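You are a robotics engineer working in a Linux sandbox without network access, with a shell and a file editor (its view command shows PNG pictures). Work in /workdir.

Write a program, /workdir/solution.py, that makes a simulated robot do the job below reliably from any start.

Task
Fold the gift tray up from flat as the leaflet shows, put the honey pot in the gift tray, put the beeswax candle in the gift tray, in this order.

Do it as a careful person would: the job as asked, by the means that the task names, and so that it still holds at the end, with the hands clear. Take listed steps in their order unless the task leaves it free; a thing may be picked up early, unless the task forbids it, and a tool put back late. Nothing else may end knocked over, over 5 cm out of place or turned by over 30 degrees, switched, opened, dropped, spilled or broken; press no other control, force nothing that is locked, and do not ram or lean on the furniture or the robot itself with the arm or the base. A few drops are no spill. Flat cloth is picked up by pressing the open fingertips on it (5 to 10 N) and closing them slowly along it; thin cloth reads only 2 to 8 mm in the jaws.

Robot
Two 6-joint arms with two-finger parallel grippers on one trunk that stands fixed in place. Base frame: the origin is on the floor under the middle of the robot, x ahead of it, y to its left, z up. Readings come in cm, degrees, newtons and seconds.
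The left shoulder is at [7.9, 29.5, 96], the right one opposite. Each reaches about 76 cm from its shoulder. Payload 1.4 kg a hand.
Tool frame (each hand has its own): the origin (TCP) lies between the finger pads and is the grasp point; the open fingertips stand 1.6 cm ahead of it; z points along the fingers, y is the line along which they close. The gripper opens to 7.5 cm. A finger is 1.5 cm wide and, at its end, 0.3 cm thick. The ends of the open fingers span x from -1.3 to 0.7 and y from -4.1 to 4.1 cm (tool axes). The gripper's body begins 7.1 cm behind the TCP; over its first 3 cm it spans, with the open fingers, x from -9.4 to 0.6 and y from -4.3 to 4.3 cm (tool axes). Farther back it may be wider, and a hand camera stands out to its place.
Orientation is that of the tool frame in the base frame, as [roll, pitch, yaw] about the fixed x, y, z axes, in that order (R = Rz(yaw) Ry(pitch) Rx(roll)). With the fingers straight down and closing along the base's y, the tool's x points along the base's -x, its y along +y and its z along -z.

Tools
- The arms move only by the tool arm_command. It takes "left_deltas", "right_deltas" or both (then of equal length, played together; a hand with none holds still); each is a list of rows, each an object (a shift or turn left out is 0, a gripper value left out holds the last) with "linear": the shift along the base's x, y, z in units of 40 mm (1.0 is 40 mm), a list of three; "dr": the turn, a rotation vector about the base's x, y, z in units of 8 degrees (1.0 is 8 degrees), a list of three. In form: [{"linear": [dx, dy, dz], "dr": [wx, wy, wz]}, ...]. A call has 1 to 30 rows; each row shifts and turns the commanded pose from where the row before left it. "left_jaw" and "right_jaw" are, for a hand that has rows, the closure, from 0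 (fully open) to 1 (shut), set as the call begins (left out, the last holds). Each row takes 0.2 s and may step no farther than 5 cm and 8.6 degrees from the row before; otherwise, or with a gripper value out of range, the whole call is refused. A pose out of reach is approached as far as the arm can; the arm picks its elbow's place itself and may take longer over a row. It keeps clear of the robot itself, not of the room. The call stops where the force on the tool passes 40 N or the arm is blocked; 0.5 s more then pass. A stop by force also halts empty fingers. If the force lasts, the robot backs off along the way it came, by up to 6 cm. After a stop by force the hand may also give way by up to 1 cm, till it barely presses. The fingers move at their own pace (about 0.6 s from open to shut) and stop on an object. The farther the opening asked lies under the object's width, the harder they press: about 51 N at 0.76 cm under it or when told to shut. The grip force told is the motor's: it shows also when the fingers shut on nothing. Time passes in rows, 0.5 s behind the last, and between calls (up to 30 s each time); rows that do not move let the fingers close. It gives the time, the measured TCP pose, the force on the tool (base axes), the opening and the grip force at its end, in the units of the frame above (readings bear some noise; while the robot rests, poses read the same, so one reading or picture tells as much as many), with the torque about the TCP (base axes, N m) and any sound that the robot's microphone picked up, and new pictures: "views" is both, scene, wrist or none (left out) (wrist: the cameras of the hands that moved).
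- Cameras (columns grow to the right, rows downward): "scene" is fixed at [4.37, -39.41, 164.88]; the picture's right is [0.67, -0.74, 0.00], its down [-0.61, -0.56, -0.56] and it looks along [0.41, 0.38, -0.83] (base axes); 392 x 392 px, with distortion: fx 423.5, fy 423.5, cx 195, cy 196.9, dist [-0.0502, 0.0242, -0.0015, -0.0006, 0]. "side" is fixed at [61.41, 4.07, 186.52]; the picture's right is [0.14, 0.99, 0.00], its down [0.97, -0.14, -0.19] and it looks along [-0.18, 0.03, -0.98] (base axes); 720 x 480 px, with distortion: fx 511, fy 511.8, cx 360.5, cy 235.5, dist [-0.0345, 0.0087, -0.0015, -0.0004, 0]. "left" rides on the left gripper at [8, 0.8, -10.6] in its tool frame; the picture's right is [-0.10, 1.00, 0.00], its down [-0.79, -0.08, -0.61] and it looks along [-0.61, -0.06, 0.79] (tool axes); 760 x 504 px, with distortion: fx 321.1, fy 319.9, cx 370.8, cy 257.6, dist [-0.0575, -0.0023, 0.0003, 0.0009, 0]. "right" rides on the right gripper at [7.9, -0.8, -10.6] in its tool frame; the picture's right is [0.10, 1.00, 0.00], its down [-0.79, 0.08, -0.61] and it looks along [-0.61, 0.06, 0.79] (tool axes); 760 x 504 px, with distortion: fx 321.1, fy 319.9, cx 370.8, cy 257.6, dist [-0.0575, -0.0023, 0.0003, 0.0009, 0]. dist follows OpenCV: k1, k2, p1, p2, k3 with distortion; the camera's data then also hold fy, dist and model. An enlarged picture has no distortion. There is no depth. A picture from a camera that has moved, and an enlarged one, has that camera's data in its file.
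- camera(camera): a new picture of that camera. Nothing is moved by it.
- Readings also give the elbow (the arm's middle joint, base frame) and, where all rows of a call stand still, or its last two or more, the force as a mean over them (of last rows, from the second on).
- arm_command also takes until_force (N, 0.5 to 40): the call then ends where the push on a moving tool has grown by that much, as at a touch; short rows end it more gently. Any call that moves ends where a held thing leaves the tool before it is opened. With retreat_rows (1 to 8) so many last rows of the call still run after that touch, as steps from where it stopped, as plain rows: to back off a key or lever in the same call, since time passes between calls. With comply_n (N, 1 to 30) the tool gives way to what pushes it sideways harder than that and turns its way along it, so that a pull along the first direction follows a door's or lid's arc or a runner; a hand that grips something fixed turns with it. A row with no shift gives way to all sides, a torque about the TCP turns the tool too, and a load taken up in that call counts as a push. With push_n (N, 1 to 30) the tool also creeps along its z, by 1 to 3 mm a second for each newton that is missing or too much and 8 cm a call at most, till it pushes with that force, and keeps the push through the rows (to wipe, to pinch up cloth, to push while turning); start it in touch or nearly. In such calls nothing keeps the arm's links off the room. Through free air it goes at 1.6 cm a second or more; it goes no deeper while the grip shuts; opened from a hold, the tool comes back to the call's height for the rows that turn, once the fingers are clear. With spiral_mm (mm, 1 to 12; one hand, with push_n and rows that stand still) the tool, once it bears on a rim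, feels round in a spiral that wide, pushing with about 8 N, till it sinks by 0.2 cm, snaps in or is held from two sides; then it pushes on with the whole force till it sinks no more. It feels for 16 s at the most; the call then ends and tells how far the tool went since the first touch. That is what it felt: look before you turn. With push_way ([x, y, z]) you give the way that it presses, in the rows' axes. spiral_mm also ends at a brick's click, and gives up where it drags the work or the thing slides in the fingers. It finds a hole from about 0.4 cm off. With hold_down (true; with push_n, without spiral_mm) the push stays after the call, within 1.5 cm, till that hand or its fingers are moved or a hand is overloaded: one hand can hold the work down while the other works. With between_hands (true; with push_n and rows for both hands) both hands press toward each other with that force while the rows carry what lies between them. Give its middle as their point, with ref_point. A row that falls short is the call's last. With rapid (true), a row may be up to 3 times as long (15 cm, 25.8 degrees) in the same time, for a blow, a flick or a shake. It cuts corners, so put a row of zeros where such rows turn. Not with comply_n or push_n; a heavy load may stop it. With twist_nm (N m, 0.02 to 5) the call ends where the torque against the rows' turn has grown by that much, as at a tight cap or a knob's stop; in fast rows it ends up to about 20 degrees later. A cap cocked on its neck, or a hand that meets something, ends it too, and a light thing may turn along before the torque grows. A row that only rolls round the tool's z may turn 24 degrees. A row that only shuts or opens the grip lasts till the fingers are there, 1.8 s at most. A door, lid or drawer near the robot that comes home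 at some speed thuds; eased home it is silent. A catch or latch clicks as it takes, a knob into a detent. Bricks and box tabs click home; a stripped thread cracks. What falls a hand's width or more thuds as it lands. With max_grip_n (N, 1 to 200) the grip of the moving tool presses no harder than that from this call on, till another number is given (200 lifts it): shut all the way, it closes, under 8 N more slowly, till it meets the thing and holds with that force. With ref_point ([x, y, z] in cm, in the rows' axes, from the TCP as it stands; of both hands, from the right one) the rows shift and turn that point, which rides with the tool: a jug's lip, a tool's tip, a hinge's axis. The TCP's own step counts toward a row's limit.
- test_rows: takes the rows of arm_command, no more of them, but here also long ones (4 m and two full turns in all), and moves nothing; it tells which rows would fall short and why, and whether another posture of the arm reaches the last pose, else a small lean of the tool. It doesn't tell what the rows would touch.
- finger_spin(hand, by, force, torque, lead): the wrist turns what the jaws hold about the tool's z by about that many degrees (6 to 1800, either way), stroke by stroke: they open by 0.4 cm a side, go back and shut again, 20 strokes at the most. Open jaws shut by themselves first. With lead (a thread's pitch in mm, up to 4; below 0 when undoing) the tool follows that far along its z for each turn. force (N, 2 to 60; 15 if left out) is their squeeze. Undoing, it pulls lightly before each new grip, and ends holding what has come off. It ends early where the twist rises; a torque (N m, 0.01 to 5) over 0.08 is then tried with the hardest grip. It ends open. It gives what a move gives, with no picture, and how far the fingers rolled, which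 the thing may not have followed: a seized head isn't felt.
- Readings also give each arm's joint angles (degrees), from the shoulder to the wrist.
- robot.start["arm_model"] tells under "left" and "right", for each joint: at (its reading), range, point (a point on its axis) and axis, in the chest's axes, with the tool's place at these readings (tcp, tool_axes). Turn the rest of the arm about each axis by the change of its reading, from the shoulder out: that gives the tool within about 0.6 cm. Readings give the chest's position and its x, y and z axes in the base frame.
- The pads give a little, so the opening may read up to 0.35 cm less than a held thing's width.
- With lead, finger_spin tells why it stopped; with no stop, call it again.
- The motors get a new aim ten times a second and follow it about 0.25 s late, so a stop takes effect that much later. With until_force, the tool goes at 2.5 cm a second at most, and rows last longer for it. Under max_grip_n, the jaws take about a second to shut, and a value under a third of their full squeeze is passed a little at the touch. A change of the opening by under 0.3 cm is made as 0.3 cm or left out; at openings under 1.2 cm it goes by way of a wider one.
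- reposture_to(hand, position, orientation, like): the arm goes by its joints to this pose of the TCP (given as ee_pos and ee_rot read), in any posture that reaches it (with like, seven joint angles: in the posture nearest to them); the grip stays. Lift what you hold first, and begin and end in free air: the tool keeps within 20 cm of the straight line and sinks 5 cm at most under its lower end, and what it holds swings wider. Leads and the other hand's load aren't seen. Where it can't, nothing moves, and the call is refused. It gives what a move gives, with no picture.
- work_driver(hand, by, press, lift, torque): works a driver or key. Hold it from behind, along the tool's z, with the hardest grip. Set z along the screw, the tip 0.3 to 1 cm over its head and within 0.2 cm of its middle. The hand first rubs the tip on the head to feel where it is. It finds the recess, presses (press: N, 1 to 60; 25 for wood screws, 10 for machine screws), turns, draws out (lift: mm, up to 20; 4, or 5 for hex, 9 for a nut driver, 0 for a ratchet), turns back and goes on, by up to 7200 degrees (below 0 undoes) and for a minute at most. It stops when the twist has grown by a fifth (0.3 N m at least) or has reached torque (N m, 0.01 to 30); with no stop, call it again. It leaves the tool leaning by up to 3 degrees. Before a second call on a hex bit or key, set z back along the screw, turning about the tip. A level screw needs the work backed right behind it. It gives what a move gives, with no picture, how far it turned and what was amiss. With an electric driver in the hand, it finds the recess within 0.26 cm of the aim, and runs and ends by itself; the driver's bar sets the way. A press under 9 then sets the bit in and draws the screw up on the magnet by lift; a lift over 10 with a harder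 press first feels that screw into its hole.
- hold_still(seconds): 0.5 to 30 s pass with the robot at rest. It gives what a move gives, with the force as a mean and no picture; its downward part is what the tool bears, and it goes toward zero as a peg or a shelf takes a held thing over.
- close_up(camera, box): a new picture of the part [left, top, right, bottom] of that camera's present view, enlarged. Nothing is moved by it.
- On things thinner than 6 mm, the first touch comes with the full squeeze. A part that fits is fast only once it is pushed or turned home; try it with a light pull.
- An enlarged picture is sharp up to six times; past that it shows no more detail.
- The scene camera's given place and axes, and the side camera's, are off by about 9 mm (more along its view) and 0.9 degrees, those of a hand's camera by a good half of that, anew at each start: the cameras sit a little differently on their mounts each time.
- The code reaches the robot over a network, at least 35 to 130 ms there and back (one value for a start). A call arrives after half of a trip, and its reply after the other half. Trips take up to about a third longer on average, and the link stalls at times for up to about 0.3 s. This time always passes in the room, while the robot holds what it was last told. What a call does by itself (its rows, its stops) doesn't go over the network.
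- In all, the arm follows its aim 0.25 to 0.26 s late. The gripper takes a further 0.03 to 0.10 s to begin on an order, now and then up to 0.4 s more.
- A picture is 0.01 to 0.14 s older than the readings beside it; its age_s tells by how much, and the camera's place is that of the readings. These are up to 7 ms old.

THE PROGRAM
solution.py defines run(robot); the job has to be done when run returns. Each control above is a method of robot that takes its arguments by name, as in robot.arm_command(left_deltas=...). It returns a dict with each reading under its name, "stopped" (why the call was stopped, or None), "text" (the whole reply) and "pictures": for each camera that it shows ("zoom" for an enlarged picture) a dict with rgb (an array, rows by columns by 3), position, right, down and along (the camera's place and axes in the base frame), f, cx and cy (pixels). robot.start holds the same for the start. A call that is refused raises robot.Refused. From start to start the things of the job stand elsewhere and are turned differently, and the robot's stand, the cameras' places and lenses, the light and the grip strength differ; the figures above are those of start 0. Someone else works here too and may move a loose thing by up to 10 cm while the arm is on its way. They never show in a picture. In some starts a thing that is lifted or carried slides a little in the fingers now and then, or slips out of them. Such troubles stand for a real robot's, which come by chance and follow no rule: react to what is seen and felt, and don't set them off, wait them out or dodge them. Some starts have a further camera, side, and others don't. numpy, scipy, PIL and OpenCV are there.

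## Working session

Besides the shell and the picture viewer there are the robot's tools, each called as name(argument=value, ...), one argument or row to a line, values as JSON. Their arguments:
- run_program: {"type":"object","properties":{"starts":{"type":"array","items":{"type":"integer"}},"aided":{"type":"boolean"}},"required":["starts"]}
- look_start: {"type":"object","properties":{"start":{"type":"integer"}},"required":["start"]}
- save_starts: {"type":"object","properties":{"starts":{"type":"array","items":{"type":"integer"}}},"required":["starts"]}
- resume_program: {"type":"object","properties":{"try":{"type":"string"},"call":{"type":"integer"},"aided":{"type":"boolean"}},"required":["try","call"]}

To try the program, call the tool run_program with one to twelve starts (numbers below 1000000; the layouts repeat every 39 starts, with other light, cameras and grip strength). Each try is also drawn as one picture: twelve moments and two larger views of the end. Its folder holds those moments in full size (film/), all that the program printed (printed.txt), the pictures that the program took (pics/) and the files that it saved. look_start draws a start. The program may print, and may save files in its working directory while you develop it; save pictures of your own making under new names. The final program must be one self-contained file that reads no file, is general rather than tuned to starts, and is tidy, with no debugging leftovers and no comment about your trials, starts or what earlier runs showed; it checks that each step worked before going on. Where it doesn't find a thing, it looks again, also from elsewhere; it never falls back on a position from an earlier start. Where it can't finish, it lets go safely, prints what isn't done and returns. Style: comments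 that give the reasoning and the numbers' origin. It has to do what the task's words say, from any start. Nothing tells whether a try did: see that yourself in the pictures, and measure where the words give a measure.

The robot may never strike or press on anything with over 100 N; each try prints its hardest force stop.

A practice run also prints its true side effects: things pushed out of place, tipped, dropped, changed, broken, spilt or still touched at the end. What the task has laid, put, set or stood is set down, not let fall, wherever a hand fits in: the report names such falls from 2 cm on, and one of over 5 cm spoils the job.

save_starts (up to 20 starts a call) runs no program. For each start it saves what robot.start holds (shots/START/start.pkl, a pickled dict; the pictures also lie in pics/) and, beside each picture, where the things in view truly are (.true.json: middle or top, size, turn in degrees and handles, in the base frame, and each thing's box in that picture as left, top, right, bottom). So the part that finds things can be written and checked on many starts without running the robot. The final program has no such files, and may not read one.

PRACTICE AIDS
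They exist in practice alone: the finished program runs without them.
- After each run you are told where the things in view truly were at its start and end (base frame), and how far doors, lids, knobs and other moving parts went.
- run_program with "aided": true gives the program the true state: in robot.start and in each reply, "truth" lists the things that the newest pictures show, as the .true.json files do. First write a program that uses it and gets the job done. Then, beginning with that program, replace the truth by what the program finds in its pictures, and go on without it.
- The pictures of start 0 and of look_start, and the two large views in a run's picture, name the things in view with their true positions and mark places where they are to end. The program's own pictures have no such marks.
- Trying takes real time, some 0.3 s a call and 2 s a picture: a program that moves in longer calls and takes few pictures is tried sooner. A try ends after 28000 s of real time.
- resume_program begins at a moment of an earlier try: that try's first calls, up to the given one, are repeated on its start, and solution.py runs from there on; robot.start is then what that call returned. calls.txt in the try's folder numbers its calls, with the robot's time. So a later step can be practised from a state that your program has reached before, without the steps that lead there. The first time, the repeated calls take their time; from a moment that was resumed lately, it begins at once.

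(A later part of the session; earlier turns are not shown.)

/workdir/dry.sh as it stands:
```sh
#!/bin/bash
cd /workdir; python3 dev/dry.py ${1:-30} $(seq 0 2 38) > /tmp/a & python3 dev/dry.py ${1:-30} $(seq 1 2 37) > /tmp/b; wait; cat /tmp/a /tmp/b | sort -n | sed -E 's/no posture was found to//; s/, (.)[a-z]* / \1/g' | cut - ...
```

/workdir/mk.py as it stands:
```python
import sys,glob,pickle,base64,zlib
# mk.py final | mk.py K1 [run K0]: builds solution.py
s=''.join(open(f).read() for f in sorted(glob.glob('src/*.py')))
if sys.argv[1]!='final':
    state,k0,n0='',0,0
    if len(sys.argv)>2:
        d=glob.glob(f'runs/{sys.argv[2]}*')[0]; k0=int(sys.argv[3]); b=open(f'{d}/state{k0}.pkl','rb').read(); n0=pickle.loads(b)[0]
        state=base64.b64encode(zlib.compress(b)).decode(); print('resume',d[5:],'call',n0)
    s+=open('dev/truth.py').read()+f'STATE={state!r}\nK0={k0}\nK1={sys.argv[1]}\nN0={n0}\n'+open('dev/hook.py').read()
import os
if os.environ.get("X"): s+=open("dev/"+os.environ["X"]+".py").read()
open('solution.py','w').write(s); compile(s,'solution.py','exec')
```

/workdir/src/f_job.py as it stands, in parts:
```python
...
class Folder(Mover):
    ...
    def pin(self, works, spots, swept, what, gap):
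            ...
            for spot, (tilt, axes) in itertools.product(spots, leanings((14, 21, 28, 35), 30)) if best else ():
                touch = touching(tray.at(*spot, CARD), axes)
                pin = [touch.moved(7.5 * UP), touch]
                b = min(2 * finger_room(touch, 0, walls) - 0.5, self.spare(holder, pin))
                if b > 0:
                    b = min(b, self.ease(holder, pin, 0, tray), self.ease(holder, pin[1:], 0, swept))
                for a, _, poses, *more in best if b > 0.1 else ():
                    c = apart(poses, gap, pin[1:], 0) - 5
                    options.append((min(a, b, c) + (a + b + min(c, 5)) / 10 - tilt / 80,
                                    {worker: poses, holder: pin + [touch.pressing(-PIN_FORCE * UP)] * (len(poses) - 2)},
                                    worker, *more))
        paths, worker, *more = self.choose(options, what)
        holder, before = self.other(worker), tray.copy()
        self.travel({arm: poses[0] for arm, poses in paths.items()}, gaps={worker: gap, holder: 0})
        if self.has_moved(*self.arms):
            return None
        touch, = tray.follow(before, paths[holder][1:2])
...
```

```bash
cd /workdir && sed -i 's|(a + b + min(c, 5)) / 10 - tilt / 80|(a + b + min(c, 3)) / 10 - tilt / 80|' src/f_job.py && ./dry.sh 60 | awk '{print $1,$3,$4,$(NF)}' | tr '\n' ';' ; python3 mk.py 45
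```

```text
0 (36,6) ok 14s;1 (35,0) ok 14s;2 (35,0) ok 14s;3 (35,0) ok 14s;4 (35,0) ok 15s;5 (35,4) ok 15s;6 (39,0) ok 14s;7 (35,4) ok 15s;8 (35,0) ok 15s;9 (35,0) ok 16s;10 (35,0) ok 15s;11 (35,0) ok 15s;12 (35,0) ok 16s;13 (36,4) ok 15s;14 (32,2) ok 15s;15 (36,4) ok 15s;16 (35,4) ok 14s;17 (35,0) ok 14s;18 (40,0) ok 13s;19 (35,0) ok 13s;20 (35,0) ok 14s;21 (35,0) ok 14s;22 (35,0) ok 13s;23 (35,0) ok 13s;24 (40,0) ok 12s;25 (35,0) ok 13s;26 (35,2) ok 13s;27 (35,4) ok 13s;28 (40,4) ok 14s;29 (41,0) ok 13s;30 (35,0) ok 14s;31 (40,0) ok 13s;32 (35,0) ok 14s;33 (35,2) ok 14s;34 (40,0) ok 14s;35 (36,0) ok 14s;36 (35,0) ok 14s;37 (35,0) ok 14s;38 (35,0) ok 14s;
```

run_program(
  starts=[0,5,16,26,14,29],
  aided=true,
)

```text
start 0: the program ran to its end; ended at 712 s after 398 calls; force stops 0; side effects: none; picture: runs/053_start0/film.png
truly, at the start (base frame, cm): gift tray middle [51.4, 8.2, 74.1], turned 42.0 degrees; honey pot middle [49.9, 48.1, 77.2], turned -69.0 degrees; gift tray inside top [51.1, 8.5, 74.3], turned 42.0 degrees; beeswax candle middle [48.4, -13.5, 76.7], turned -87.0 degrees; gift tray back wall middle [45.9, 14.4, 74.1], turned to -0.0 degrees (shut 90.0, open 0.0); gift tray left back ear middle [37.8, 7.0, 74.1], turned to 0.0 degrees (shut 90.0, open 0.0); gift tray right back ear middle [54.2, 21.6, 74.1], turned to -0.0 degrees (shut 90.0, open 0.0); gift tray left outer wall middle [42.8, 0.6, 74.1], turned to 0.0 degrees (shut 90.0, open 0.0); gift tray left wall top middle [40.6, -1.4, 74.1], turned to -0.0 degrees (shut 90.0, open 0.0); gift tray left inner wall middle [38.4, -3.3, 74.1], turned to -0.0 degrees (shut 90.0, open 0.0); gift tray right outer wall middle [60.0, 15.9, 74.1], turned to 0.0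 degrees (shut 90.0, open 0.0); gift tray right wall top middle [62.2, 17.8, 74.1], turned to -0.0 degrees (shut 90.0, open 0.0); gift tray front wall middle [56.9, 2.0, 74.1], turned to -0.0 degrees (shut 90.0, open 0.0); gift tray left front ear middle [48.6, -5.2, 74.1], turned to -0.0 degrees (shut 90.0, open 0.0); gift tray right inner wall middle [64.4, 19.8, 74.1], turned to -0.0 degrees (shut 90.0, open 0.0); gift tray right front ear middle [65.0, 9.4, 74.1], turned to -0.0 degrees (shut 90.0, open 0.0)
truly, at the end (base frame, cm): gift tray middle [35.3, 3.7, 74.1], turned -90.0 degrees; honey pot middle [35.4, 7.4, 77.5], turned -89.0 degrees; gift tray inside top [35.7, 3.7, 74.3], turned -90.0 degrees; beeswax candle middle [35.3, 0.3, 77.0], turned -79.0 degrees; gift tray right wall top middle [35.3, -4.8, 79.5], turned to 88.4 degrees (shut 90.0, open 0.0); gift tray left wall top middle [35.3, 12.2, 79.5], turned to 86.3 degrees (shut 90.0, open 0.0); gift tray right outer wall middle [35.3, -5.2, 76.8], turned to 89.4 degrees (shut 90.0, open 0.0); gift tray right inner wall middle [35.3, -4.5, 76.9], turned to 90.8 degrees (shut 90.0, open 0.0); gift tray right front ear middle [32.1, -4.8, 76.7], turned to 89.5 degrees (shut 90.0, open 0.0); gift tray left outer wall middle [35.3, 12.5, 76.8], turned to 89.5 degrees (shut 90.0, open 0.0); gift tray right back ear middle [38.5, -4.8, 76.7], turned to 89.5 degrees (shut 90.0, open 0.0); gift tray left inner wall middle [35.3, 11.8, 76.9], turned to 92.9 degrees (shut 90.0, open 0.0); gift tray left front ear middle [32.1, 12.2, 76.7], turned to 89.5 degrees (shut 90.0, open 0.0); gift tray left back ear middle [38.5, 12.2, 76.7], turned to 89.5 degrees (shut 90.0, open 0.0); gift tray front wall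 middle [29.6, 3.7, 76.8], turned to 89.4 degrees (shut 90.0, open 0.0); gift tray back wall middle [40.9, 3.7, 76.8], turned to 89.4 degrees (shut 90.0, open 0.0)
truly, parts that move: gift tray back wall turns from 90 (shut) to 0 (open) degrees: -0 at the start, -0 to 147.4 on the way, 89.4 at the end; gift tray left back ear turns from 90 (shut) to 0 (open) degrees: 0 at the start, -29.6 to 146.4 on the way, 89.5 at the end; gift tray right back ear turns from 90 (shut) to 0 (open) degrees: -0 at the start, -29.6 to 147.4 on the way, 89.5 at the end; gift tray left outer wall turns from 90 (shut) to 0 (open) degrees: 0 at the start, -3.8 to 90.5 on the way, 89.5 at the end; gift tray left wall top turns from 90 (shut) to 0 (open) degrees: -0 at the start, -0 to 99.6 on the way, 86.3 at the end; gift tray left inner wall turns from 90 (shut) to 0 (open) degrees: -0 at the start, -0 to 108.4 on the way, 92.9 at the end; gift tray right outer wall turns from 90 (shut) to 0 (open) degrees: 0 at the start, -0.1 to 91.2 on the way, 89.4 at the end; gift tray right wall top turns from 90 (shut) to 0 (open) degrees: -0 at the start, -0 to 95.9 on the way, 88.4 at the end
finished after 19 steps

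start 5: the program ran to its end; ended at 1078 s after 651 calls; force stops 1, the hardest at 40 N; side effects: none; picture: runs/053_start5/film.png
truly, at the start (base frame, cm): gift tray middle [32.2, 11.4, 74.1], turned -67.0 degrees; honey pot middle [39.8, 35.5, 77.2], turned -59.0 degrees; gift tray inside top [32.6, 11.6, 74.3], turned -67.0 degrees; beeswax candle middle [39.9, -23.2, 76.7], turned -86.0 degrees; gift tray right front ear middle [29.0, -1.9, 74.1], turned to -0.0 degrees (shut 90.0, open 0.0); gift tray right wall top middle [37.9, -1.9, 74.1], turned to -0.0 degrees (shut 90.0, open 0.0); gift tray right outer wall middle [36.8, 0.9, 74.1], turned to 0.0 degrees (shut 90.0, open 0.0); gift tray right inner wall middle [39.1, -4.6, 74.1], turned to -0.0 degrees (shut 90.0, open 0.0); gift tray front wall middle [24.6, 8.1, 74.1], turned to -0.0 degrees (shut 90.0, open 0.0); gift tray right back ear middle [44.1, 4.6, 74.1], turned to -0.0 degrees (shut 90.0, open 0.0); gift tray back wall middle [39.8, 14.7, 74.1], turned to -0.0 degrees (shut 90.0, open 0.0); gift tray left front ear middle [20.4, 18.3, 74.1], turned to -0.0 degrees (shut 90.0, open 0.0); gift tray left inner wall middle [25.3, 27.4, 74.1], turned to -0.0 degrees (shut 90.0, open 0.0); gift tray left outer wall middle [27.7, 22.0, 74.1], turned to 0.0 degrees (shut 90.0, open 0.0); gift tray left wall top middle [26.5, 24.7, 74.1], turned to -0.0 degrees (shut 90.0, open 0.0); gift tray left back ear middle [35.4, 24.7, 74.1], turned to 0.0 degrees (shut 90.0, open 0.0)
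truly, at the end (base frame, cm): gift tray middle [37.7, 2.9, 74.1], turned 92.0 degrees; honey pot middle [39.8, 35.5, 77.2], turned -59.0 degrees; gift tray inside top [37.3, 2.9, 74.3], turned 92.0 degrees; beeswax candle middle [40.5, -22.9, 76.7], turned -88.0 degrees; gift tray right inner wall middle [37.4, 12.4, 79.8], turned to 60.3 degrees (shut 90.0, open 0.0); gift tray right wall top middle [37.4, 14.9, 78.7], turned to 49.0 degrees (shut 90.0, open 0.0); gift tray left inner wall middle [38.2, -13.6, 78.0], turned to 1.2 degrees (shut 90.0, open 0.0); gift tray left wall top middle [38.1, -11.0, 76.6], turned to 1.1 degrees (shut 90.0, open 0.0); gift tray left back ear middle [34.4, -6.5, 76.9], turned to 69.9 degrees (shut 90.0, open 0.0); gift tray right outer wall middle [37.4, 13.4, 76.3], turned to 52.1 degrees (shut 90.0, open 0.0); gift tray right back ear middle [34.0, 11.5, 76.9], turned to 85.5 degrees (shut 90.0, open 0.0); gift tray right front ear middle [40.8, 11.7, 76.8], turned to 85.0 degrees (shut 90.0, open 0.0); gift tray left front ear middle [41.3, -5.7, 76.8], turned to 84.7 degrees (shut 90.0, open 0.0); gift tray left outer wall middle [38.0, -8.3, 75.3], turned to 25.5 degrees (shut 90.0, open 0.0); gift tray back wall middle [31.8, 2.7, 76.8], turned to 83.4 degrees (shut 90.0, open 0.0); gift tray front wall middle [43.6, 3.1, 76.8], turned to 86.1 degrees (shut 90.0, open 0.0)
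truly, parts that move: gift tray right front ear turns from 90 (shut) to 0 (open) degrees: -0 at the start, -27.9 to 147.1 on the way, 85 at the end; gift tray right wall top turns from 90 (shut) to 0 (open) degrees: -0 at the start, -0.3 to 85.7 on the way, 49 at the end; gift tray right outer wall turns from 90 (shut) to 0 (open) degrees: 0 at the start, -0.1 to 90.6 on the way, 52.1 at the end; gift tray right inner wall turns from 90 (shut) to 0 (open) degrees: -0 at the start, -0 to 118.8 on the way, 60.3 at the end; gift tray front wall turns from 90 (shut) to 0 (open) degrees: -0 at the start, -0 to 146.8 on the way, 86.1 at the end; gift tray right back ear turns from 90 (shut) to 0 (open) degrees: -0 at the start, -24.5 to 147.8 on the way, 85.5 at the end; gift tray back wall turns from 90 (shut) to 0 (open) degrees: -0 at the start, -0 to 145.2 on the way, 83.4 at the end; gift tray left front ear turns from 90 (shut) to 0 (open) degrees: -0 at the start, -27.9 to 147.8 on the way, 84.7 at the end
roll_end: a move ended early (stopped in row 1 (left hand): the force on the tool passed its limit at 40 N (the readings are from after the stop); the commanded pose is now the measured one)
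GAVE UP in step 27 raise_end did not succeed

start 16: the program ran to its end; ended at 841 s after 507 calls; force stops 0; side effects: none; picture: runs/053_start16/film.png
truly, at the start (base frame, cm): gift tray middle [39.2, 3.5, 74.1], turned 82.0 degrees; honey pot middle [43.7, 39.5, 77.2], turned -59.0 degrees; gift tray inside top [38.8, 3.6, 74.3], turned 82.0 degrees; beeswax candle middle [41.6, -22.6, 76.7], turned -75.0 degrees; gift tray left back ear middle [29.5, -6.2, 74.1], turned to 0.0 degrees (shut 90.0, open 0.0); gift tray left outer wall middle [37.5, -7.9, 74.1], turned to 0.0 degrees (shut 90.0, open 0.0); gift tray left wall top middle [37.1, -10.8, 74.1], turned to -0.0 degrees (shut 90.0, open 0.0); gift tray back wall middle [30.9, 4.7, 74.1], turned to -0.0 degrees (shut 90.0, open 0.0); gift tray left inner wall middle [36.7, -13.7, 74.1], turned to -0.0 degrees (shut 90.0, open 0.0); gift tray right back ear middle [32.6, 15.5, 74.1], turned to -0.0 degrees (shut 90.0, open 0.0); gift tray right outer wall middle [40.8, 14.9, 74.1], turned to 0.0 degrees (shut 90.0, open 0.0); gift tray right wall top middle [41.2, 17.9, 74.1], turned to -0.0 degrees (shut 90.0, open 0.0); gift tray right inner wall middle [41.6, 20.8, 74.1], turned to -0.0 degrees (shut 90.0, open 0.0); gift tray left front ear middle [45.7, -8.5, 74.1], turned to -0.0 degrees (shut 90.0, open 0.0); gift tray front wall middle [47.4, 2.4, 74.1], turned to -0.0 degrees (shut 90.0, open 0.0); gift tray right front ear middle [48.8, 13.2, 74.1], turned to -0.0 degrees (shut 90.0, open 0.0)
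truly, at the end (base frame, cm): gift tray middle [34.0, 2.4, 74.1], turned 90.0 degrees; honey pot middle [34.2, 5.7, 77.5], turned -99.0 degrees; gift tray inside top [33.6, 2.4, 74.3], turned 90.0 degrees; beeswax candle middle [34.0, -1.0, 77.0], turned -76.0 degrees; gift tray right wall top middle [33.9, 11.0, 79.4], turned to 91.9 degrees (shut 90.0, open 0.0); gift tray left wall top middle [34.0, -6.1, 79.5], turned to 85.5 degrees (shut 90.0, open 0.0); gift tray right outer wall middle [33.9, 11.3, 76.8], turned to 89.5 degrees (shut 90.0, open 0.0); gift tray right inner wall middle [33.9, 10.6, 76.8], turned to 87.3 degrees (shut 90.0, open 0.0); gift tray right back ear middle [30.7, 10.9, 76.7], turned to 89.5 degrees (shut 90.0, open 0.0); gift tray left outer wall middle [34.0, -6.4, 76.8], turned to 89.5 degrees (shut 90.0, open 0.0); gift tray left inner wall middle [34.0, -5.7, 76.9], turned to 93.7 degrees (shut 90.0, open 0.0); gift tray left back ear middle [30.8, -6.1, 76.7], turned to 89.5 degrees (shut 90.0, open 0.0); gift tray left front ear middle [37.2, -6.1, 76.7], turned to 89.5 degrees (shut 90.0, open 0.0); gift tray back wall middle [28.3, 2.4, 76.8], turned to 89.3 degrees (shut 90.0, open 0.0); gift tray front wall middle [39.6, 2.5, 76.8], turned to 89.4 degrees (shut 90.0, open 0.0); gift tray leaflet middle [70.3, 1.4, 87.3], turned -99.0 degrees
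truly, parts that move: gift tray left back ear turns from 90 (shut) to 0 (open) degrees: 0 at the start, -50.5 to 147 on the way, 89.5 at the end; gift tray left outer wall turns from 90 (shut) to 0 (open) degrees: 0 at the start, -4 to 90.5 on the way, 89.5 at the end; gift tray left wall top turns from 90 (shut) to 0 (open) degrees: -0 at the start, -0.1 to 97 on the way, 85.5 at the end; gift tray back wall turns from 90 (shut) to 0 (open) degrees: -0 at the start, -0 to 152.6 on the way, 89.3 at the end; gift tray left inner wall turns from 90 (shut) to 0 (open) degrees: -0 at the start, -0 to 109.6 on the way, 93.7 at the end; gift tray right back ear turns from 90 (shut) to 0 (open) degrees: -0 at the start, -50.5 to 148.9 on the way, 89.5 at the end; gift tray right outer wall turns from 90 (shut) to 0 (open) degrees: 0 at the start, -0.1 to 90.9 on the way, 89.5 at the end; gift tray right wall top turns from 90 (shut) to 0 (open) degrees: -0 at the start, -0 to 97.1 on the way, 91.9 at the end
first_wall: a move ended early (left hand out of reach, approached as far as the arm can)
first_wall: the tray was not seen
second_wall: a move ended early (right hand out of reach, approached as far as the arm can)
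finished after 23 steps

start 26: the program ran to its end; ended at 366 s after 277 calls; force stops 0; side effects: none; picture: runs/053_start26/film.png
truly, at the start (base frame, cm): gift tray middle [37.5, 0.0, 74.1], turned 90.0 degrees; honey pot middle [44.4, 38.1, 77.2], turned -116.0 degrees; gift tray inside top [37.1, 0.0, 74.3], turned 90.0 degrees; beeswax candle middle [41.9, -25.0, 76.7], turned -80.0 degrees; gift tray right inner wall middle [37.4, 17.4, 74.1], turned to -0.0 degrees (shut 90.0, open 0.0); gift tray right wall top middle [37.4, 14.4, 74.1], turned to -0.0 degrees (shut 90.0, open 0.0); gift tray right outer wall middle [37.4, 11.5, 74.1], turned to 0.0 degrees (shut 90.0, open 0.0); gift tray right back ear middle [29.3, 10.9, 74.1], turned to -0.0 degrees (shut 90.0, open 0.0); gift tray right front ear middle [45.6, 11.0, 74.1], turned to -0.0 degrees (shut 90.0, open 0.0); gift tray back wall middle [29.2, -0.1, 74.1], turned to -0.0 degrees (shut 90.0, open 0.0); gift tray front wall middle [45.8, 0.0, 74.1], turned to -0.0 degrees (shut 90.0, open 0.0); gift tray left inner wall middle [37.6, -17.5, 74.1], turned to -0.0 degrees (shut 90.0, open 0.0); gift tray left back ear middle [29.4, -11.1, 74.1], turned to 0.0 degrees (shut 90.0, open 0.0); gift tray left wall top middle [37.6, -14.5, 74.1], turned to -0.0 degrees (shut 90.0, open 0.0); gift tray left outer wall middle [37.6, -11.5, 74.1], turned to 0.0 degrees (shut 90.0, open 0.0); gift tray left front ear middle [45.7, -11.0, 74.1], turned to -0.0 degrees (shut 90.0, open 0.0)
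truly, at the end (base frame, cm): gift tray middle [29.5, 3.5, 74.2], turned 175.0 degrees; honey pot middle [44.4, 38.1, 77.2], turned -116.0 degrees; gift tray inside top [29.4, 3.1, 74.3], turned 175.0 degrees; beeswax candle middle [41.9, -25.0, 76.7], turned -80.0 degrees; gift tray front wall middle [30.0, 10.3, 76.5], turned to 63.9 degrees (shut 90.0, open 0.0); gift tray back wall middle [28.8, -4.8, 74.6], turned to 10.5 degrees (shut 90.0, open 0.0); gift tray right front ear middle [19.1, 11.1, 76.4], turned to 0.1 degrees (shut 90.0, open 0.0); gift tray left front ear middle [40.9, 9.3, 76.4], turned to 0.1 degrees (shut 90.0, open 0.0); gift tray left back ear middle [39.7, -5.5, 74.6], turned to 0.1 degrees (shut 90.0, open 0.0); gift tray right back ear middle [17.9, -3.7, 74.6], turned to 0.1 degrees (shut 90.0, open 0.0); gift tray right outer wall middle [18.0, 4.4, 74.2], turned to 0.0 degrees (shut 90.0, open 0.0); gift tray left outer wall middle [40.9, 2.5, 74.2], turned to -0.0 degrees (shut 90.0, open 0.0); gift tray right wall top middle [15.0, 4.7, 74.2], turned to 0.1 degrees (shut 90.0, open 0.0); gift tray left wall top middle [43.9, 2.3, 74.2], turned to 0.1 degrees (shut 90.0, open 0.0); gift tray right inner wall middle [12.1, 4.9, 74.2], turned to -0.1 degrees (shut 90.0, open 0.0); gift tray left inner wall middle [46.8, 2.0, 74.2], turned to -0.1 degrees (shut 90.0, open 0.0)
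truly, parts that move: gift tray right inner wall turns from 90 (shut) to 0 (open) degrees: -0 at the start, -0.1 to -0 on the way, -0.1 at the end; gift tray right wall top turns from 90 (shut) to 0 (open) degrees: -0 at the start, -0 to 0.3 on the way, 0.1 at the end; gift tray right outer wall turns from 90 (shut) to 0 (open) degrees: 0 at the start, -3.9 to 0.2 on the way, 0 at the end; gift tray right back ear turns from 90 (shut) to 0 (open) degrees: -0 at the start, -0 to 1.4 on the way, 0.1 at the end; gift tray right front ear turns from 90 (shut) to 0 (open) degrees: -0 at the start, -0 to 0.1 on the way, 0.1 at the end; gift tray back wall turns from 90 (shut) to 0 (open) degrees: -0 at the start, -0 to 26.8 on the way, 10.5 at the end; gift tray front wall turns from 90 (shut) to 0 (open) degrees: -0 at the start, -0 to 113 on the way, 63.9 at the end; gift tray left inner wall turns from 90 (shut) to 0 (open) degrees: -0 at the start, -0.1 to -0 on the way, -0.1 at the end
second_wall: the tray was not seen
second_wall: the tray was not seen
second_wall: the tray was not seen
second_wall: the tray was not seen
second_wall: the tray was not seen
second_wall: the tray was not seen
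GAVE UP in step 10 second_wall did not succeed

start 14: the program ran to its end; ended at 710 s after 392 calls; force stops 0; side effects: none; picture: runs/053_start14/film.png
truly, at the start (base frame, cm): gift tray middle [44.5, 13.4, 74.1], turned -53.0 degrees; honey pot middle [45.0, 48.3, 77.2], turned -102.0 degrees; gift tray inside top [44.9, 13.6, 74.3], turned -53.0 degrees; beeswax candle middle [43.2, -19.3, 76.7], turned -112.0 degrees; gift tray left wall top middle [35.9, 25.0, 74.1], turned to -0.0 degrees (shut 90.0, open 0.0); gift tray left inner wall middle [34.1, 27.3, 74.1], turned to -0.0 degrees (shut 90.0, open 0.0); gift tray left outer wall middle [37.7, 22.6, 74.1], turned to 0.0 degrees (shut 90.0, open 0.0); gift tray left back ear middle [44.5, 27.1, 74.1], turned to 0.0 degrees (shut 90.0, open 0.0); gift tray left front ear middle [31.4, 17.3, 74.1], turned to -0.0 degrees (shut 90.0, open 0.0); gift tray front wall middle [37.9, 8.4, 74.1], turned to -0.0 degrees (shut 90.0, open 0.0); gift tray back wall middle [51.2, 18.4, 74.1], turned to -0.0 degrees (shut 90.0, open 0.0); gift tray right front ear middle [44.5, -0.3, 74.1], turned to -0.0 degrees (shut 90.0, open 0.0); gift tray right outer wall middle [51.4, 4.2, 74.1], turned to 0.0 degrees (shut 90.0, open 0.0); gift tray right wall top middle [53.2, 1.8, 74.1], turned to -0.0 degrees (shut 90.0, open 0.0); gift tray right back ear middle [57.6, 9.5, 74.1], turned to -0.0 degrees (shut 90.0, open 0.0); gift tray right inner wall middle [55.0, -0.6, 74.1], turned to -0.0 degrees (shut 90.0, open 0.0)
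truly, at the end (base frame, cm): gift tray middle [32.9, 2.2, 74.1], turned 91.0 degrees; honey pot middle [32.8, 5.8, 77.5], turned -123.0 degrees; gift tray inside top [32.5, 2.2, 74.3], turned 91.0 degrees; beeswax candle middle [33.1, -1.5, 77.0], turned -112.0 degrees; gift tray left wall top middle [33.0, -6.3, 79.5], turned to 85.9 degrees (shut 90.0, open 0.0); gift tray right wall top middle [32.8, 10.7, 79.5], turned to 87.5 degrees (shut 90.0, open 0.0); gift tray left outer wall middle [33.0, -6.7, 76.8], turned to 89.5 degrees (shut 90.0, open 0.0); gift tray right outer wall middle [32.8, 11.0, 76.8], turned to 89.5 degrees (shut 90.0, open 0.0); gift tray left inner wall middle [33.0, -6.0, 76.9], turned to 93.3 degrees (shut 90.0, open 0.0); gift tray right inner wall middle [32.8, 10.3, 76.9], turned to 91.7 degrees (shut 90.0, open 0.0); gift tray left back ear middle [29.8, -6.4, 76.7], turned to 89.5 degrees (shut 90.0, open 0.0); gift tray right back ear middle [29.6, 10.7, 76.7], turned to 89.5 degrees (shut 90.0, open 0.0); gift tray left front ear middle [36.2, -6.3, 76.7], turned to 89.5 degrees (shut 90.0, open 0.0); gift tray back wall middle [27.2, 2.1, 76.8], turned to 89.4 degrees (shut 90.0, open 0.0); gift tray front wall middle [38.6, 2.2, 76.8], turned to 89.4 degrees (shut 90.0, open 0.0); gift tray leaflet middle [74.3, 12.2, 87.3], turned -79.0 degrees
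truly, parts that move: gift tray left wall top turns from 90 (shut) to 0 (open) degrees: -0 at the start, -0 to 99.1 on the way, 85.9 at the end; gift tray left inner wall turns from 90 (shut) to 0 (open) degrees: -0 at the start, -0 to 112.1 on the way, 93.3 at the end; gift tray left outer wall turns from 90 (shut) to 0 (open) degrees: 0 at the start, -4 to 90.5 on the way, 89.5 at the end; gift tray left back ear turns from 90 (shut) to 0 (open) degrees: 0 at the start, -22.1 to 147.6 on the way, 89.5 at the end; gift tray left front ear turns from 90 (shut) to 0 (open) degrees: -0 at the start, -26.7 to 147.6 on the way, 89.5 at the end; gift tray front wall turns from 90 (shut) to 0 (open) degrees: -0 at the start, -0 to 145.9 on the way, 89.4 at the end; gift tray back wall turns from 90 (shut) to 0 (open) degrees: -0 at the start, -0 to 144.2 on the way, 89.4 at the end; gift tray right front ear turns from 90 (shut) to 0 (open) degrees: -0 at the start, -26.7 to 147.2 on the way, 89.5 at the end
finished after 19 steps

start 29: the program ran to its end; ended at 790 s after 465 calls; force stops 1, the hardest at 40 N; side effects: none; picture: runs/053_start29/film.png
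truly, at the start (base frame, cm): gift tray middle [52.3, 7.9, 74.1], turned -62.0 degrees; honey pot middle [54.6, 38.7, 77.2], turned -115.0 degrees; gift tray inside top [52.7, 8.1, 74.3], turned -62.0 degrees; beeswax candle middle [59.5, -22.4, 76.7], turned -92.0 degrees; gift tray left inner wall middle [44.3, 23.4, 74.1], turned to -0.0 degrees (shut 90.0, open 0.0); gift tray left wall top middle [45.6, 20.8, 74.1], turned to -0.0 degrees (shut 90.0, open 0.0)
truly, at the end (base frame, cm): gift tray middle [43.9, 0.1, 74.1], turned 104.0 degrees; honey pot middle [54.6, 38.7, 77.2], turned -115.0 degrees; gift tray inside top [43.5, 0.0, 74.3], turned 104.0 degrees; beeswax candle middle [59.5, -22.4, 76.7], turned -92.0 degrees; gift tray right inner wall middle [40.8, 12.7, 78.1], turned to 63.1 degrees (shut 90.0, open 0.0); gift tray right front ear middle [45.1, 9.4, 76.9], turned to 84.4 degrees (shut 90.0, open 0.0); gift tray left back ear middle [42.6, -9.8, 76.9], turned to 70.4 degrees (shut 90.0, open 0.0); gift tray right wall top middle [40.5, 13.9, 75.7], turned to 45.7 degrees (shut 90.0, open 0.0); gift tray right back ear middle [38.4, 8.0, 76.9], turned to 79.3 degrees (shut 90.0, open 0.0); gift tray right outer wall middle [41.2, 11.2, 74.8], turned to 13.1 degrees (shut 90.0, open 0.0); gift tray left inner wall middle [47.9, -16.7, 75.7], turned to 0.8 degrees (shut 90.0, open 0.0); gift tray left wall top middle [47.3, -13.9, 75.1], turned to 0.7 degrees (shut 90.0, open 0.0); gift tray left front ear middle [49.2, -7.6, 76.9], turned to 83.9 degrees (shut 90.0, open 0.0); gift tray left outer wall middle [46.6, -11.0, 74.6], turned to 9.7 degrees (shut 90.0, open 0.0); gift tray back wall middle [38.1, -1.3, 76.8], turned to 84.7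 degrees (shut 90.0, open 0.0); gift tray front wall middle [49.5, 1.5, 76.8], turned to 85.6 degrees (shut 90.0, open 0.0)
truly, parts that move: gift tray left inner wall turns from 90 (shut) to 0 (open) degrees: -0 at the start, -0 to 1.4 on the way, 0.8 at the end; gift tray left wall top turns from 90 (shut) to 0 (open) degrees: -0 at the start, -0 to 1.4 on the way, 0.7 at the end; gift tray left outer wall turns from 90 (shut) to 0 (open) degrees: 0 at the start, -4.8 to 62.6 on the way, 9.7 at the end; gift tray left front ear turns from 90 (shut) to 0 (open) degrees: -0 at the start, -28.5 to 146.6 on the way, 83.9 at the end; gift tray left back ear turns from 90 (shut) to 0 (open) degrees: 0 at the start, -19.4 to 148.3 on the way, 70.4 at the end; gift tray front wall turns from 90 (shut) to 0 (open) degrees: -0 at the start, -0 to 147.1 on the way, 85.6 at the end; gift tray right front ear turns from 90 (shut) to 0 (open) degrees: -0 at the start, -28.5 to 146.3 on the way, 84.4 at the end; gift tray back wall turns from 90 (shut) to 0 (open) degrees: -0 at the start, -0 to 143.3 on the way, 84.7 at the end
roll_end: a move ended early (stopped in row 15 (left hand): the force on the tool passed its limit at 40 N (the readings are from after the stop); the commanded pose is now the measured one)
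fold_ear: no posture was found to fold an ear
fold_ear: no posture was found to fold an ear
fold_ear: no posture was found to fold an ear
fold_ear: no posture was found to fold an ear
fold_ear: no posture was found to fold an ear
GAVE UP in step 23 fold_ear did not succeed
```

```bash
cd /workdir && ./sum.sh 053 5; ./sum.sh 053 29; ./sum.sh 053 26; ./sum.sh 053 16
```

```text
## 053_start5
0@0 survey  (31.4,11.6) y-66.5
1@14 slide  (29.7,1.6) y-28.6
2@28 slide  (29.7,-0.3) y-12.2
3@42 slide  (30.5,-0.4) y-5.4
4@60 first_wall   W64/1 | W64/1
5@113 second_wall -1  W63/64 | W64/64
6@140 turn_across  (32.3,1.7) y41.2 W63/62 | W64/63
7@153 turn_across  (35.3,4.2) y89.9 W61/61 | W62/63
8@166 set_wall 1  W85/61 E-7/-6/2/1 | W85/63 E-9/-9/1/1
9@189 set_wall -1  W85/84 E-7/-6/-12/-12 | W85/86 E-9/-9/-11/-11
10@212 fold_ear 1 1  E84/-6/-12/-12 | E86/-9/-11/-11
11@230 fold_ear 1 -1  E84/-7/85/-12 | E86/-9/85/-11
12@248 fold_ear -1 1  E84/85/84/-12 | E86/86/85/-11
13@266 fold_ear -1 -1  E84/86/85/82 | E86/86/85/86
14@284 raise_end 1  E84/85/85/82 O32/2/3/-1/1/2 | E85/86/84/85 O32/1/1/0/0/0
15@299 raise_end -1 [right hand out of reach, approached as far as the arm can=r]  E84/85/85/82 O31/2/3/26/1/2 | E85/85/84/85 O32/1/1/26/1/1
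16@314 raise_end -1 [right hand out of reach, approached as far as the arm can=r]  E84/85/85/82 O31/2/3/27/1/2 | E85/85/84/85 O32/1/1/28/1/1
17@329 turn_across  (35.3,2.5) y90.2 W80/84 | W80/86
18@342 raise_end -1  E84/85/84/82 O31/2/3/31/2/2 | E85/85/84/85 O32/1/1/33/1/1
19@356 roll_end 1 (36.1,2.4) y91.6 W81/85 O50/50/57/26/0/1 | W82/86 O52/37/71/26/1/1
20@401 raise_end -1  E83/84/84/82 O53/48/57/32/1/2 | E86/84/85/85 O52/37/71/33/1/1
21@415 roll_end 1 (36.8,2.7) y91.5 W85/85 O51/53/59/32/2/2 | W86/86 O52/42/71/33/1/1
22@460 roll_end 1 [stopped=stopped in row 1 (left hand): the force on the tool] **a move ended early (stopped in row 1 (left hand): the force on the tool passed its limit at 40 N (the readings are from aft** (36.7,2.8) y91.7 W84/85 O50/53/59/31/3/1 | W85/86 O52/42/71/33/1/1
23@491 roll_end 1 (36.8,2.6) y91.6 W85/85 O51/65/41/26/2/0 | W86/86 O52/42/71/27/1/1
24@535 raise_end -1  E82/82/81/82 O52/63/45/32/3/1 | E86/85/85/85 O52/42/71/33/1/1
25@549 roll_end 1 (37.0,2.9) y92.1 W84/85 O51/54/59/26/2/0 | W85/86 O52/44/71/26/1/1
26@593 raise_end -1  E81/85/82/82 O51/53/60/32/3/1 | E86/85/85/85 O52/44/71/34/1/1
27@607 roll_end 1 (37.3,2.8) y92.1 W83/85 O50/51/57/25/3/0 | W83/86 O52/49/60/26/1/1
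 <run_path>.Failed: raise_end did not succeed
## 053_start29
0@0 survey  (53.2,8.2) y-62.1
1@14 slide  (47.9,2.2) y-21.6
2@28 slide  (43.2,0.4) y-1.4
3@46 first_wall   W63/1 | W64/1
4@71 second_wall -1  W62/64 | W63/64
5@98 turn_across  (41.5,1.0) y44.0 W61/62 | W62/63
6@111 turn_across  (41.3,0.1) y89.0 W59/61 | W61/63
7@124 set_wall 1  W84/61 E-6/3/0/0 | W84/63 E-6/-6/0/0
8@147 set_wall -1  W84/85 E-5/-5/-14/-13 | W84/86 E-6/-6/-12/-12
9@170 fold_ear 1 1  E84/-5/-14/-13 | E86/-6/-12/-12
10@188 fold_ear 1 -1  E84/-5/84/-13 | E86/-6/85/-12
11@206 fold_ear -1 1  E84/85/84/-14 | E86/86/85/-12
12@224 fold_ear -1 -1  E84/84/84/82 | E86/86/84/85
13@242 raise_end 1  E84/85/84/82 O32/2/2/-1/1/2 | E85/86/84/85 O32/1/1/0/0/0
14@256 raise_end -1  E84/86/84/82 O31/2/2/31/1/2 | E85/85/84/84 O32/1/1/32/1/1
15@270 roll_end 1 (41.6,-0.7) y90.2 W81/82 O51/63/40/31/1/1 | W81/84 O51/41/69/31/1/1
16@314 roll_end 1 [stopped=stopped in row 15 (left hand): the force on the too] **a move ended early (stopped in row 15 (left hand): the force on the tool passed its limit at 40 N (the readings are from af** (41.4,-0.8) y90.1 W80/82 O97/90/90/28/1/1 | W80/84 O19/46/64/27/1/1
17@353 roll_end 1 (41.6,-0.7) y90.0 W68/83 O96/90/90/28/1/0 | W68/86 O14/46/64/28/1/1
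18@397 set_wall 1  W86/81 E-3/-13/83/82 | W85/86 E79/70/84/84
19@420 fold_ear 1 1 **no posture was found to fold an ear fold_ear:1514 pin:1455 choose:1859 choose:996**  E0/-13/82/82 | E79/70/84/84
20@429 fold_ear 1 1 **no posture was found to fold an ear fold_ear:1514 pin:1455 choose:1859 choose:996**  E1/-13/82/82 | E79/70/84/84
21@438 fold_ear 1 1 **no posture was found to fold an ear fold_ear:1514 pin:1455 choose:1859 choose:996**  E1/-12/83/82 | E79/70/84/84
22@447 fold_ear 1 1 **no posture was found to fold an ear fold_ear:1514 pin:1455 choose:1859 choose:996**  E1/-11/83/82 | E79/70/84/84
23@456 fold_ear 1 1 **no posture was found to fold an ear fold_ear:1514 pin:1455 choose:1859 choose:996**  E1/-11/82/82 | E79/70/84/84
 <run_path>.Failed: fold_ear did not succeed
## 053_start26
0@0 survey  (38.2,0.3) y91.0 
1@14 slide  (32.7,1.0) y133.4
2@28 slide  (30.5,-0.3) y168.4
3@42 slide  (31.0,0.0) y178.0
4@60 first_wall   W1/63 | W1/64
5@103 second_wall 1 **the tray was not seen second_wall:1393 stand_up:1310 look:1044**  W8/64 | W9/64
6@132 second_wall 1 **the tray was not seen second_wall:1393 stand_up:1310 look:1044**  W10/64 | W10/64
7@161 second_wall 1 **the tray was not seen second_wall:1393 stand_up:1310 look:1044**  W10/63 | W11/64
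8@190 second_wall 1 **the tray was not seen second_wall:1393 stand_up:1310 look:1044**  W10/63 | W11/64
9@219 second_wall 1 **the tray was not seen second_wall:1393 stand_up:1310 look:1044**  W10/63 | W10/64
10@248 second_wall 1 **the tray was not seen second_wall:1393 stand_up:1310 look:1044**  W10/63 | W10/64
 <run_path>.Failed: second_wall did not succeed
## 053_start16
0@0 survey  (40.4,3.1) y81.4
1@14 slide  (36.8,-0.4) y53.3
2@28 slide  (33.3,-0.8) y13.9
3@42 slide  (31.9,0.1) y5.4
4@60 first_wall  [left hand out of reach, approached as far as the arm can=ro] **a move ended early (left hand out of reach, approached as far as the arm can) first_wall:1349 scoop:1298 tip:1347**  |
5@86 first_wall  **the tray was not seen first_wall:1349 scoop:1301 look:1044**  |
6@114 first_wall   W62/0 | W64/1
7@145 second_wall -1 [right hand out of reach, approached as far as the arm can=r] **a move ended early (right hand out of reach, approached as far as the arm can) second_wall:1393 stand_up:1312 crease:1247 s**  W62/10 | W63/9
8@176 second_wall -1  W62/65 | W63/64
9@205 turn_across  (32.7,1.1) y44.5 W61/62 | W62/64
10@218 turn_across  (35.2,2.1) y89.5 W59/61 | W61/63
11@233 set_wall 1  W88/61 E-22/-21/1/0 | W89/63 E-23/-23/0/1
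12@256 set_wall -1  W88/84 E-22/-21/-12/-13 | W89/86 E-23/-23/-11/-11
13@279 fold_ear 1 1  E84/-21/-12/-12 | E86/-23/-11/-11
14@297 fold_ear 1 -1  E84/-21/85/-12 | E86/-23/85/-11
15@315 fold_ear -1 1  E85/85/85/-12 | E86/85/85/-11
16@333 fold_ear -1 -1  E85/85/85/82 | E86/85/85/85
17@351 raise_end 1  E85/84/85/82 O33/1/1/0/0/1 | E86/85/85/85 O33/1/1/0/1/0
18@365 raise_end -1  E84/86/85/83 O32/2/2/32/1/2 | E86/85/85/84 O32/1/1/32/1/1
19@379 roll_end 1 click (35.1,2.1) y89.1 W88/87 O90/90/90/31/2/3 | W88/88 O89/92/87/32/1/1
20@417 roll_end -1 click (35.1,2.1) y89.8 W89/88 O89/90/90/89/90/90 | W89/89 O90/92/87/90/86/94
21@465 put_in honey pot 
22@486 put_in beeswax candle 
FINISHED
```

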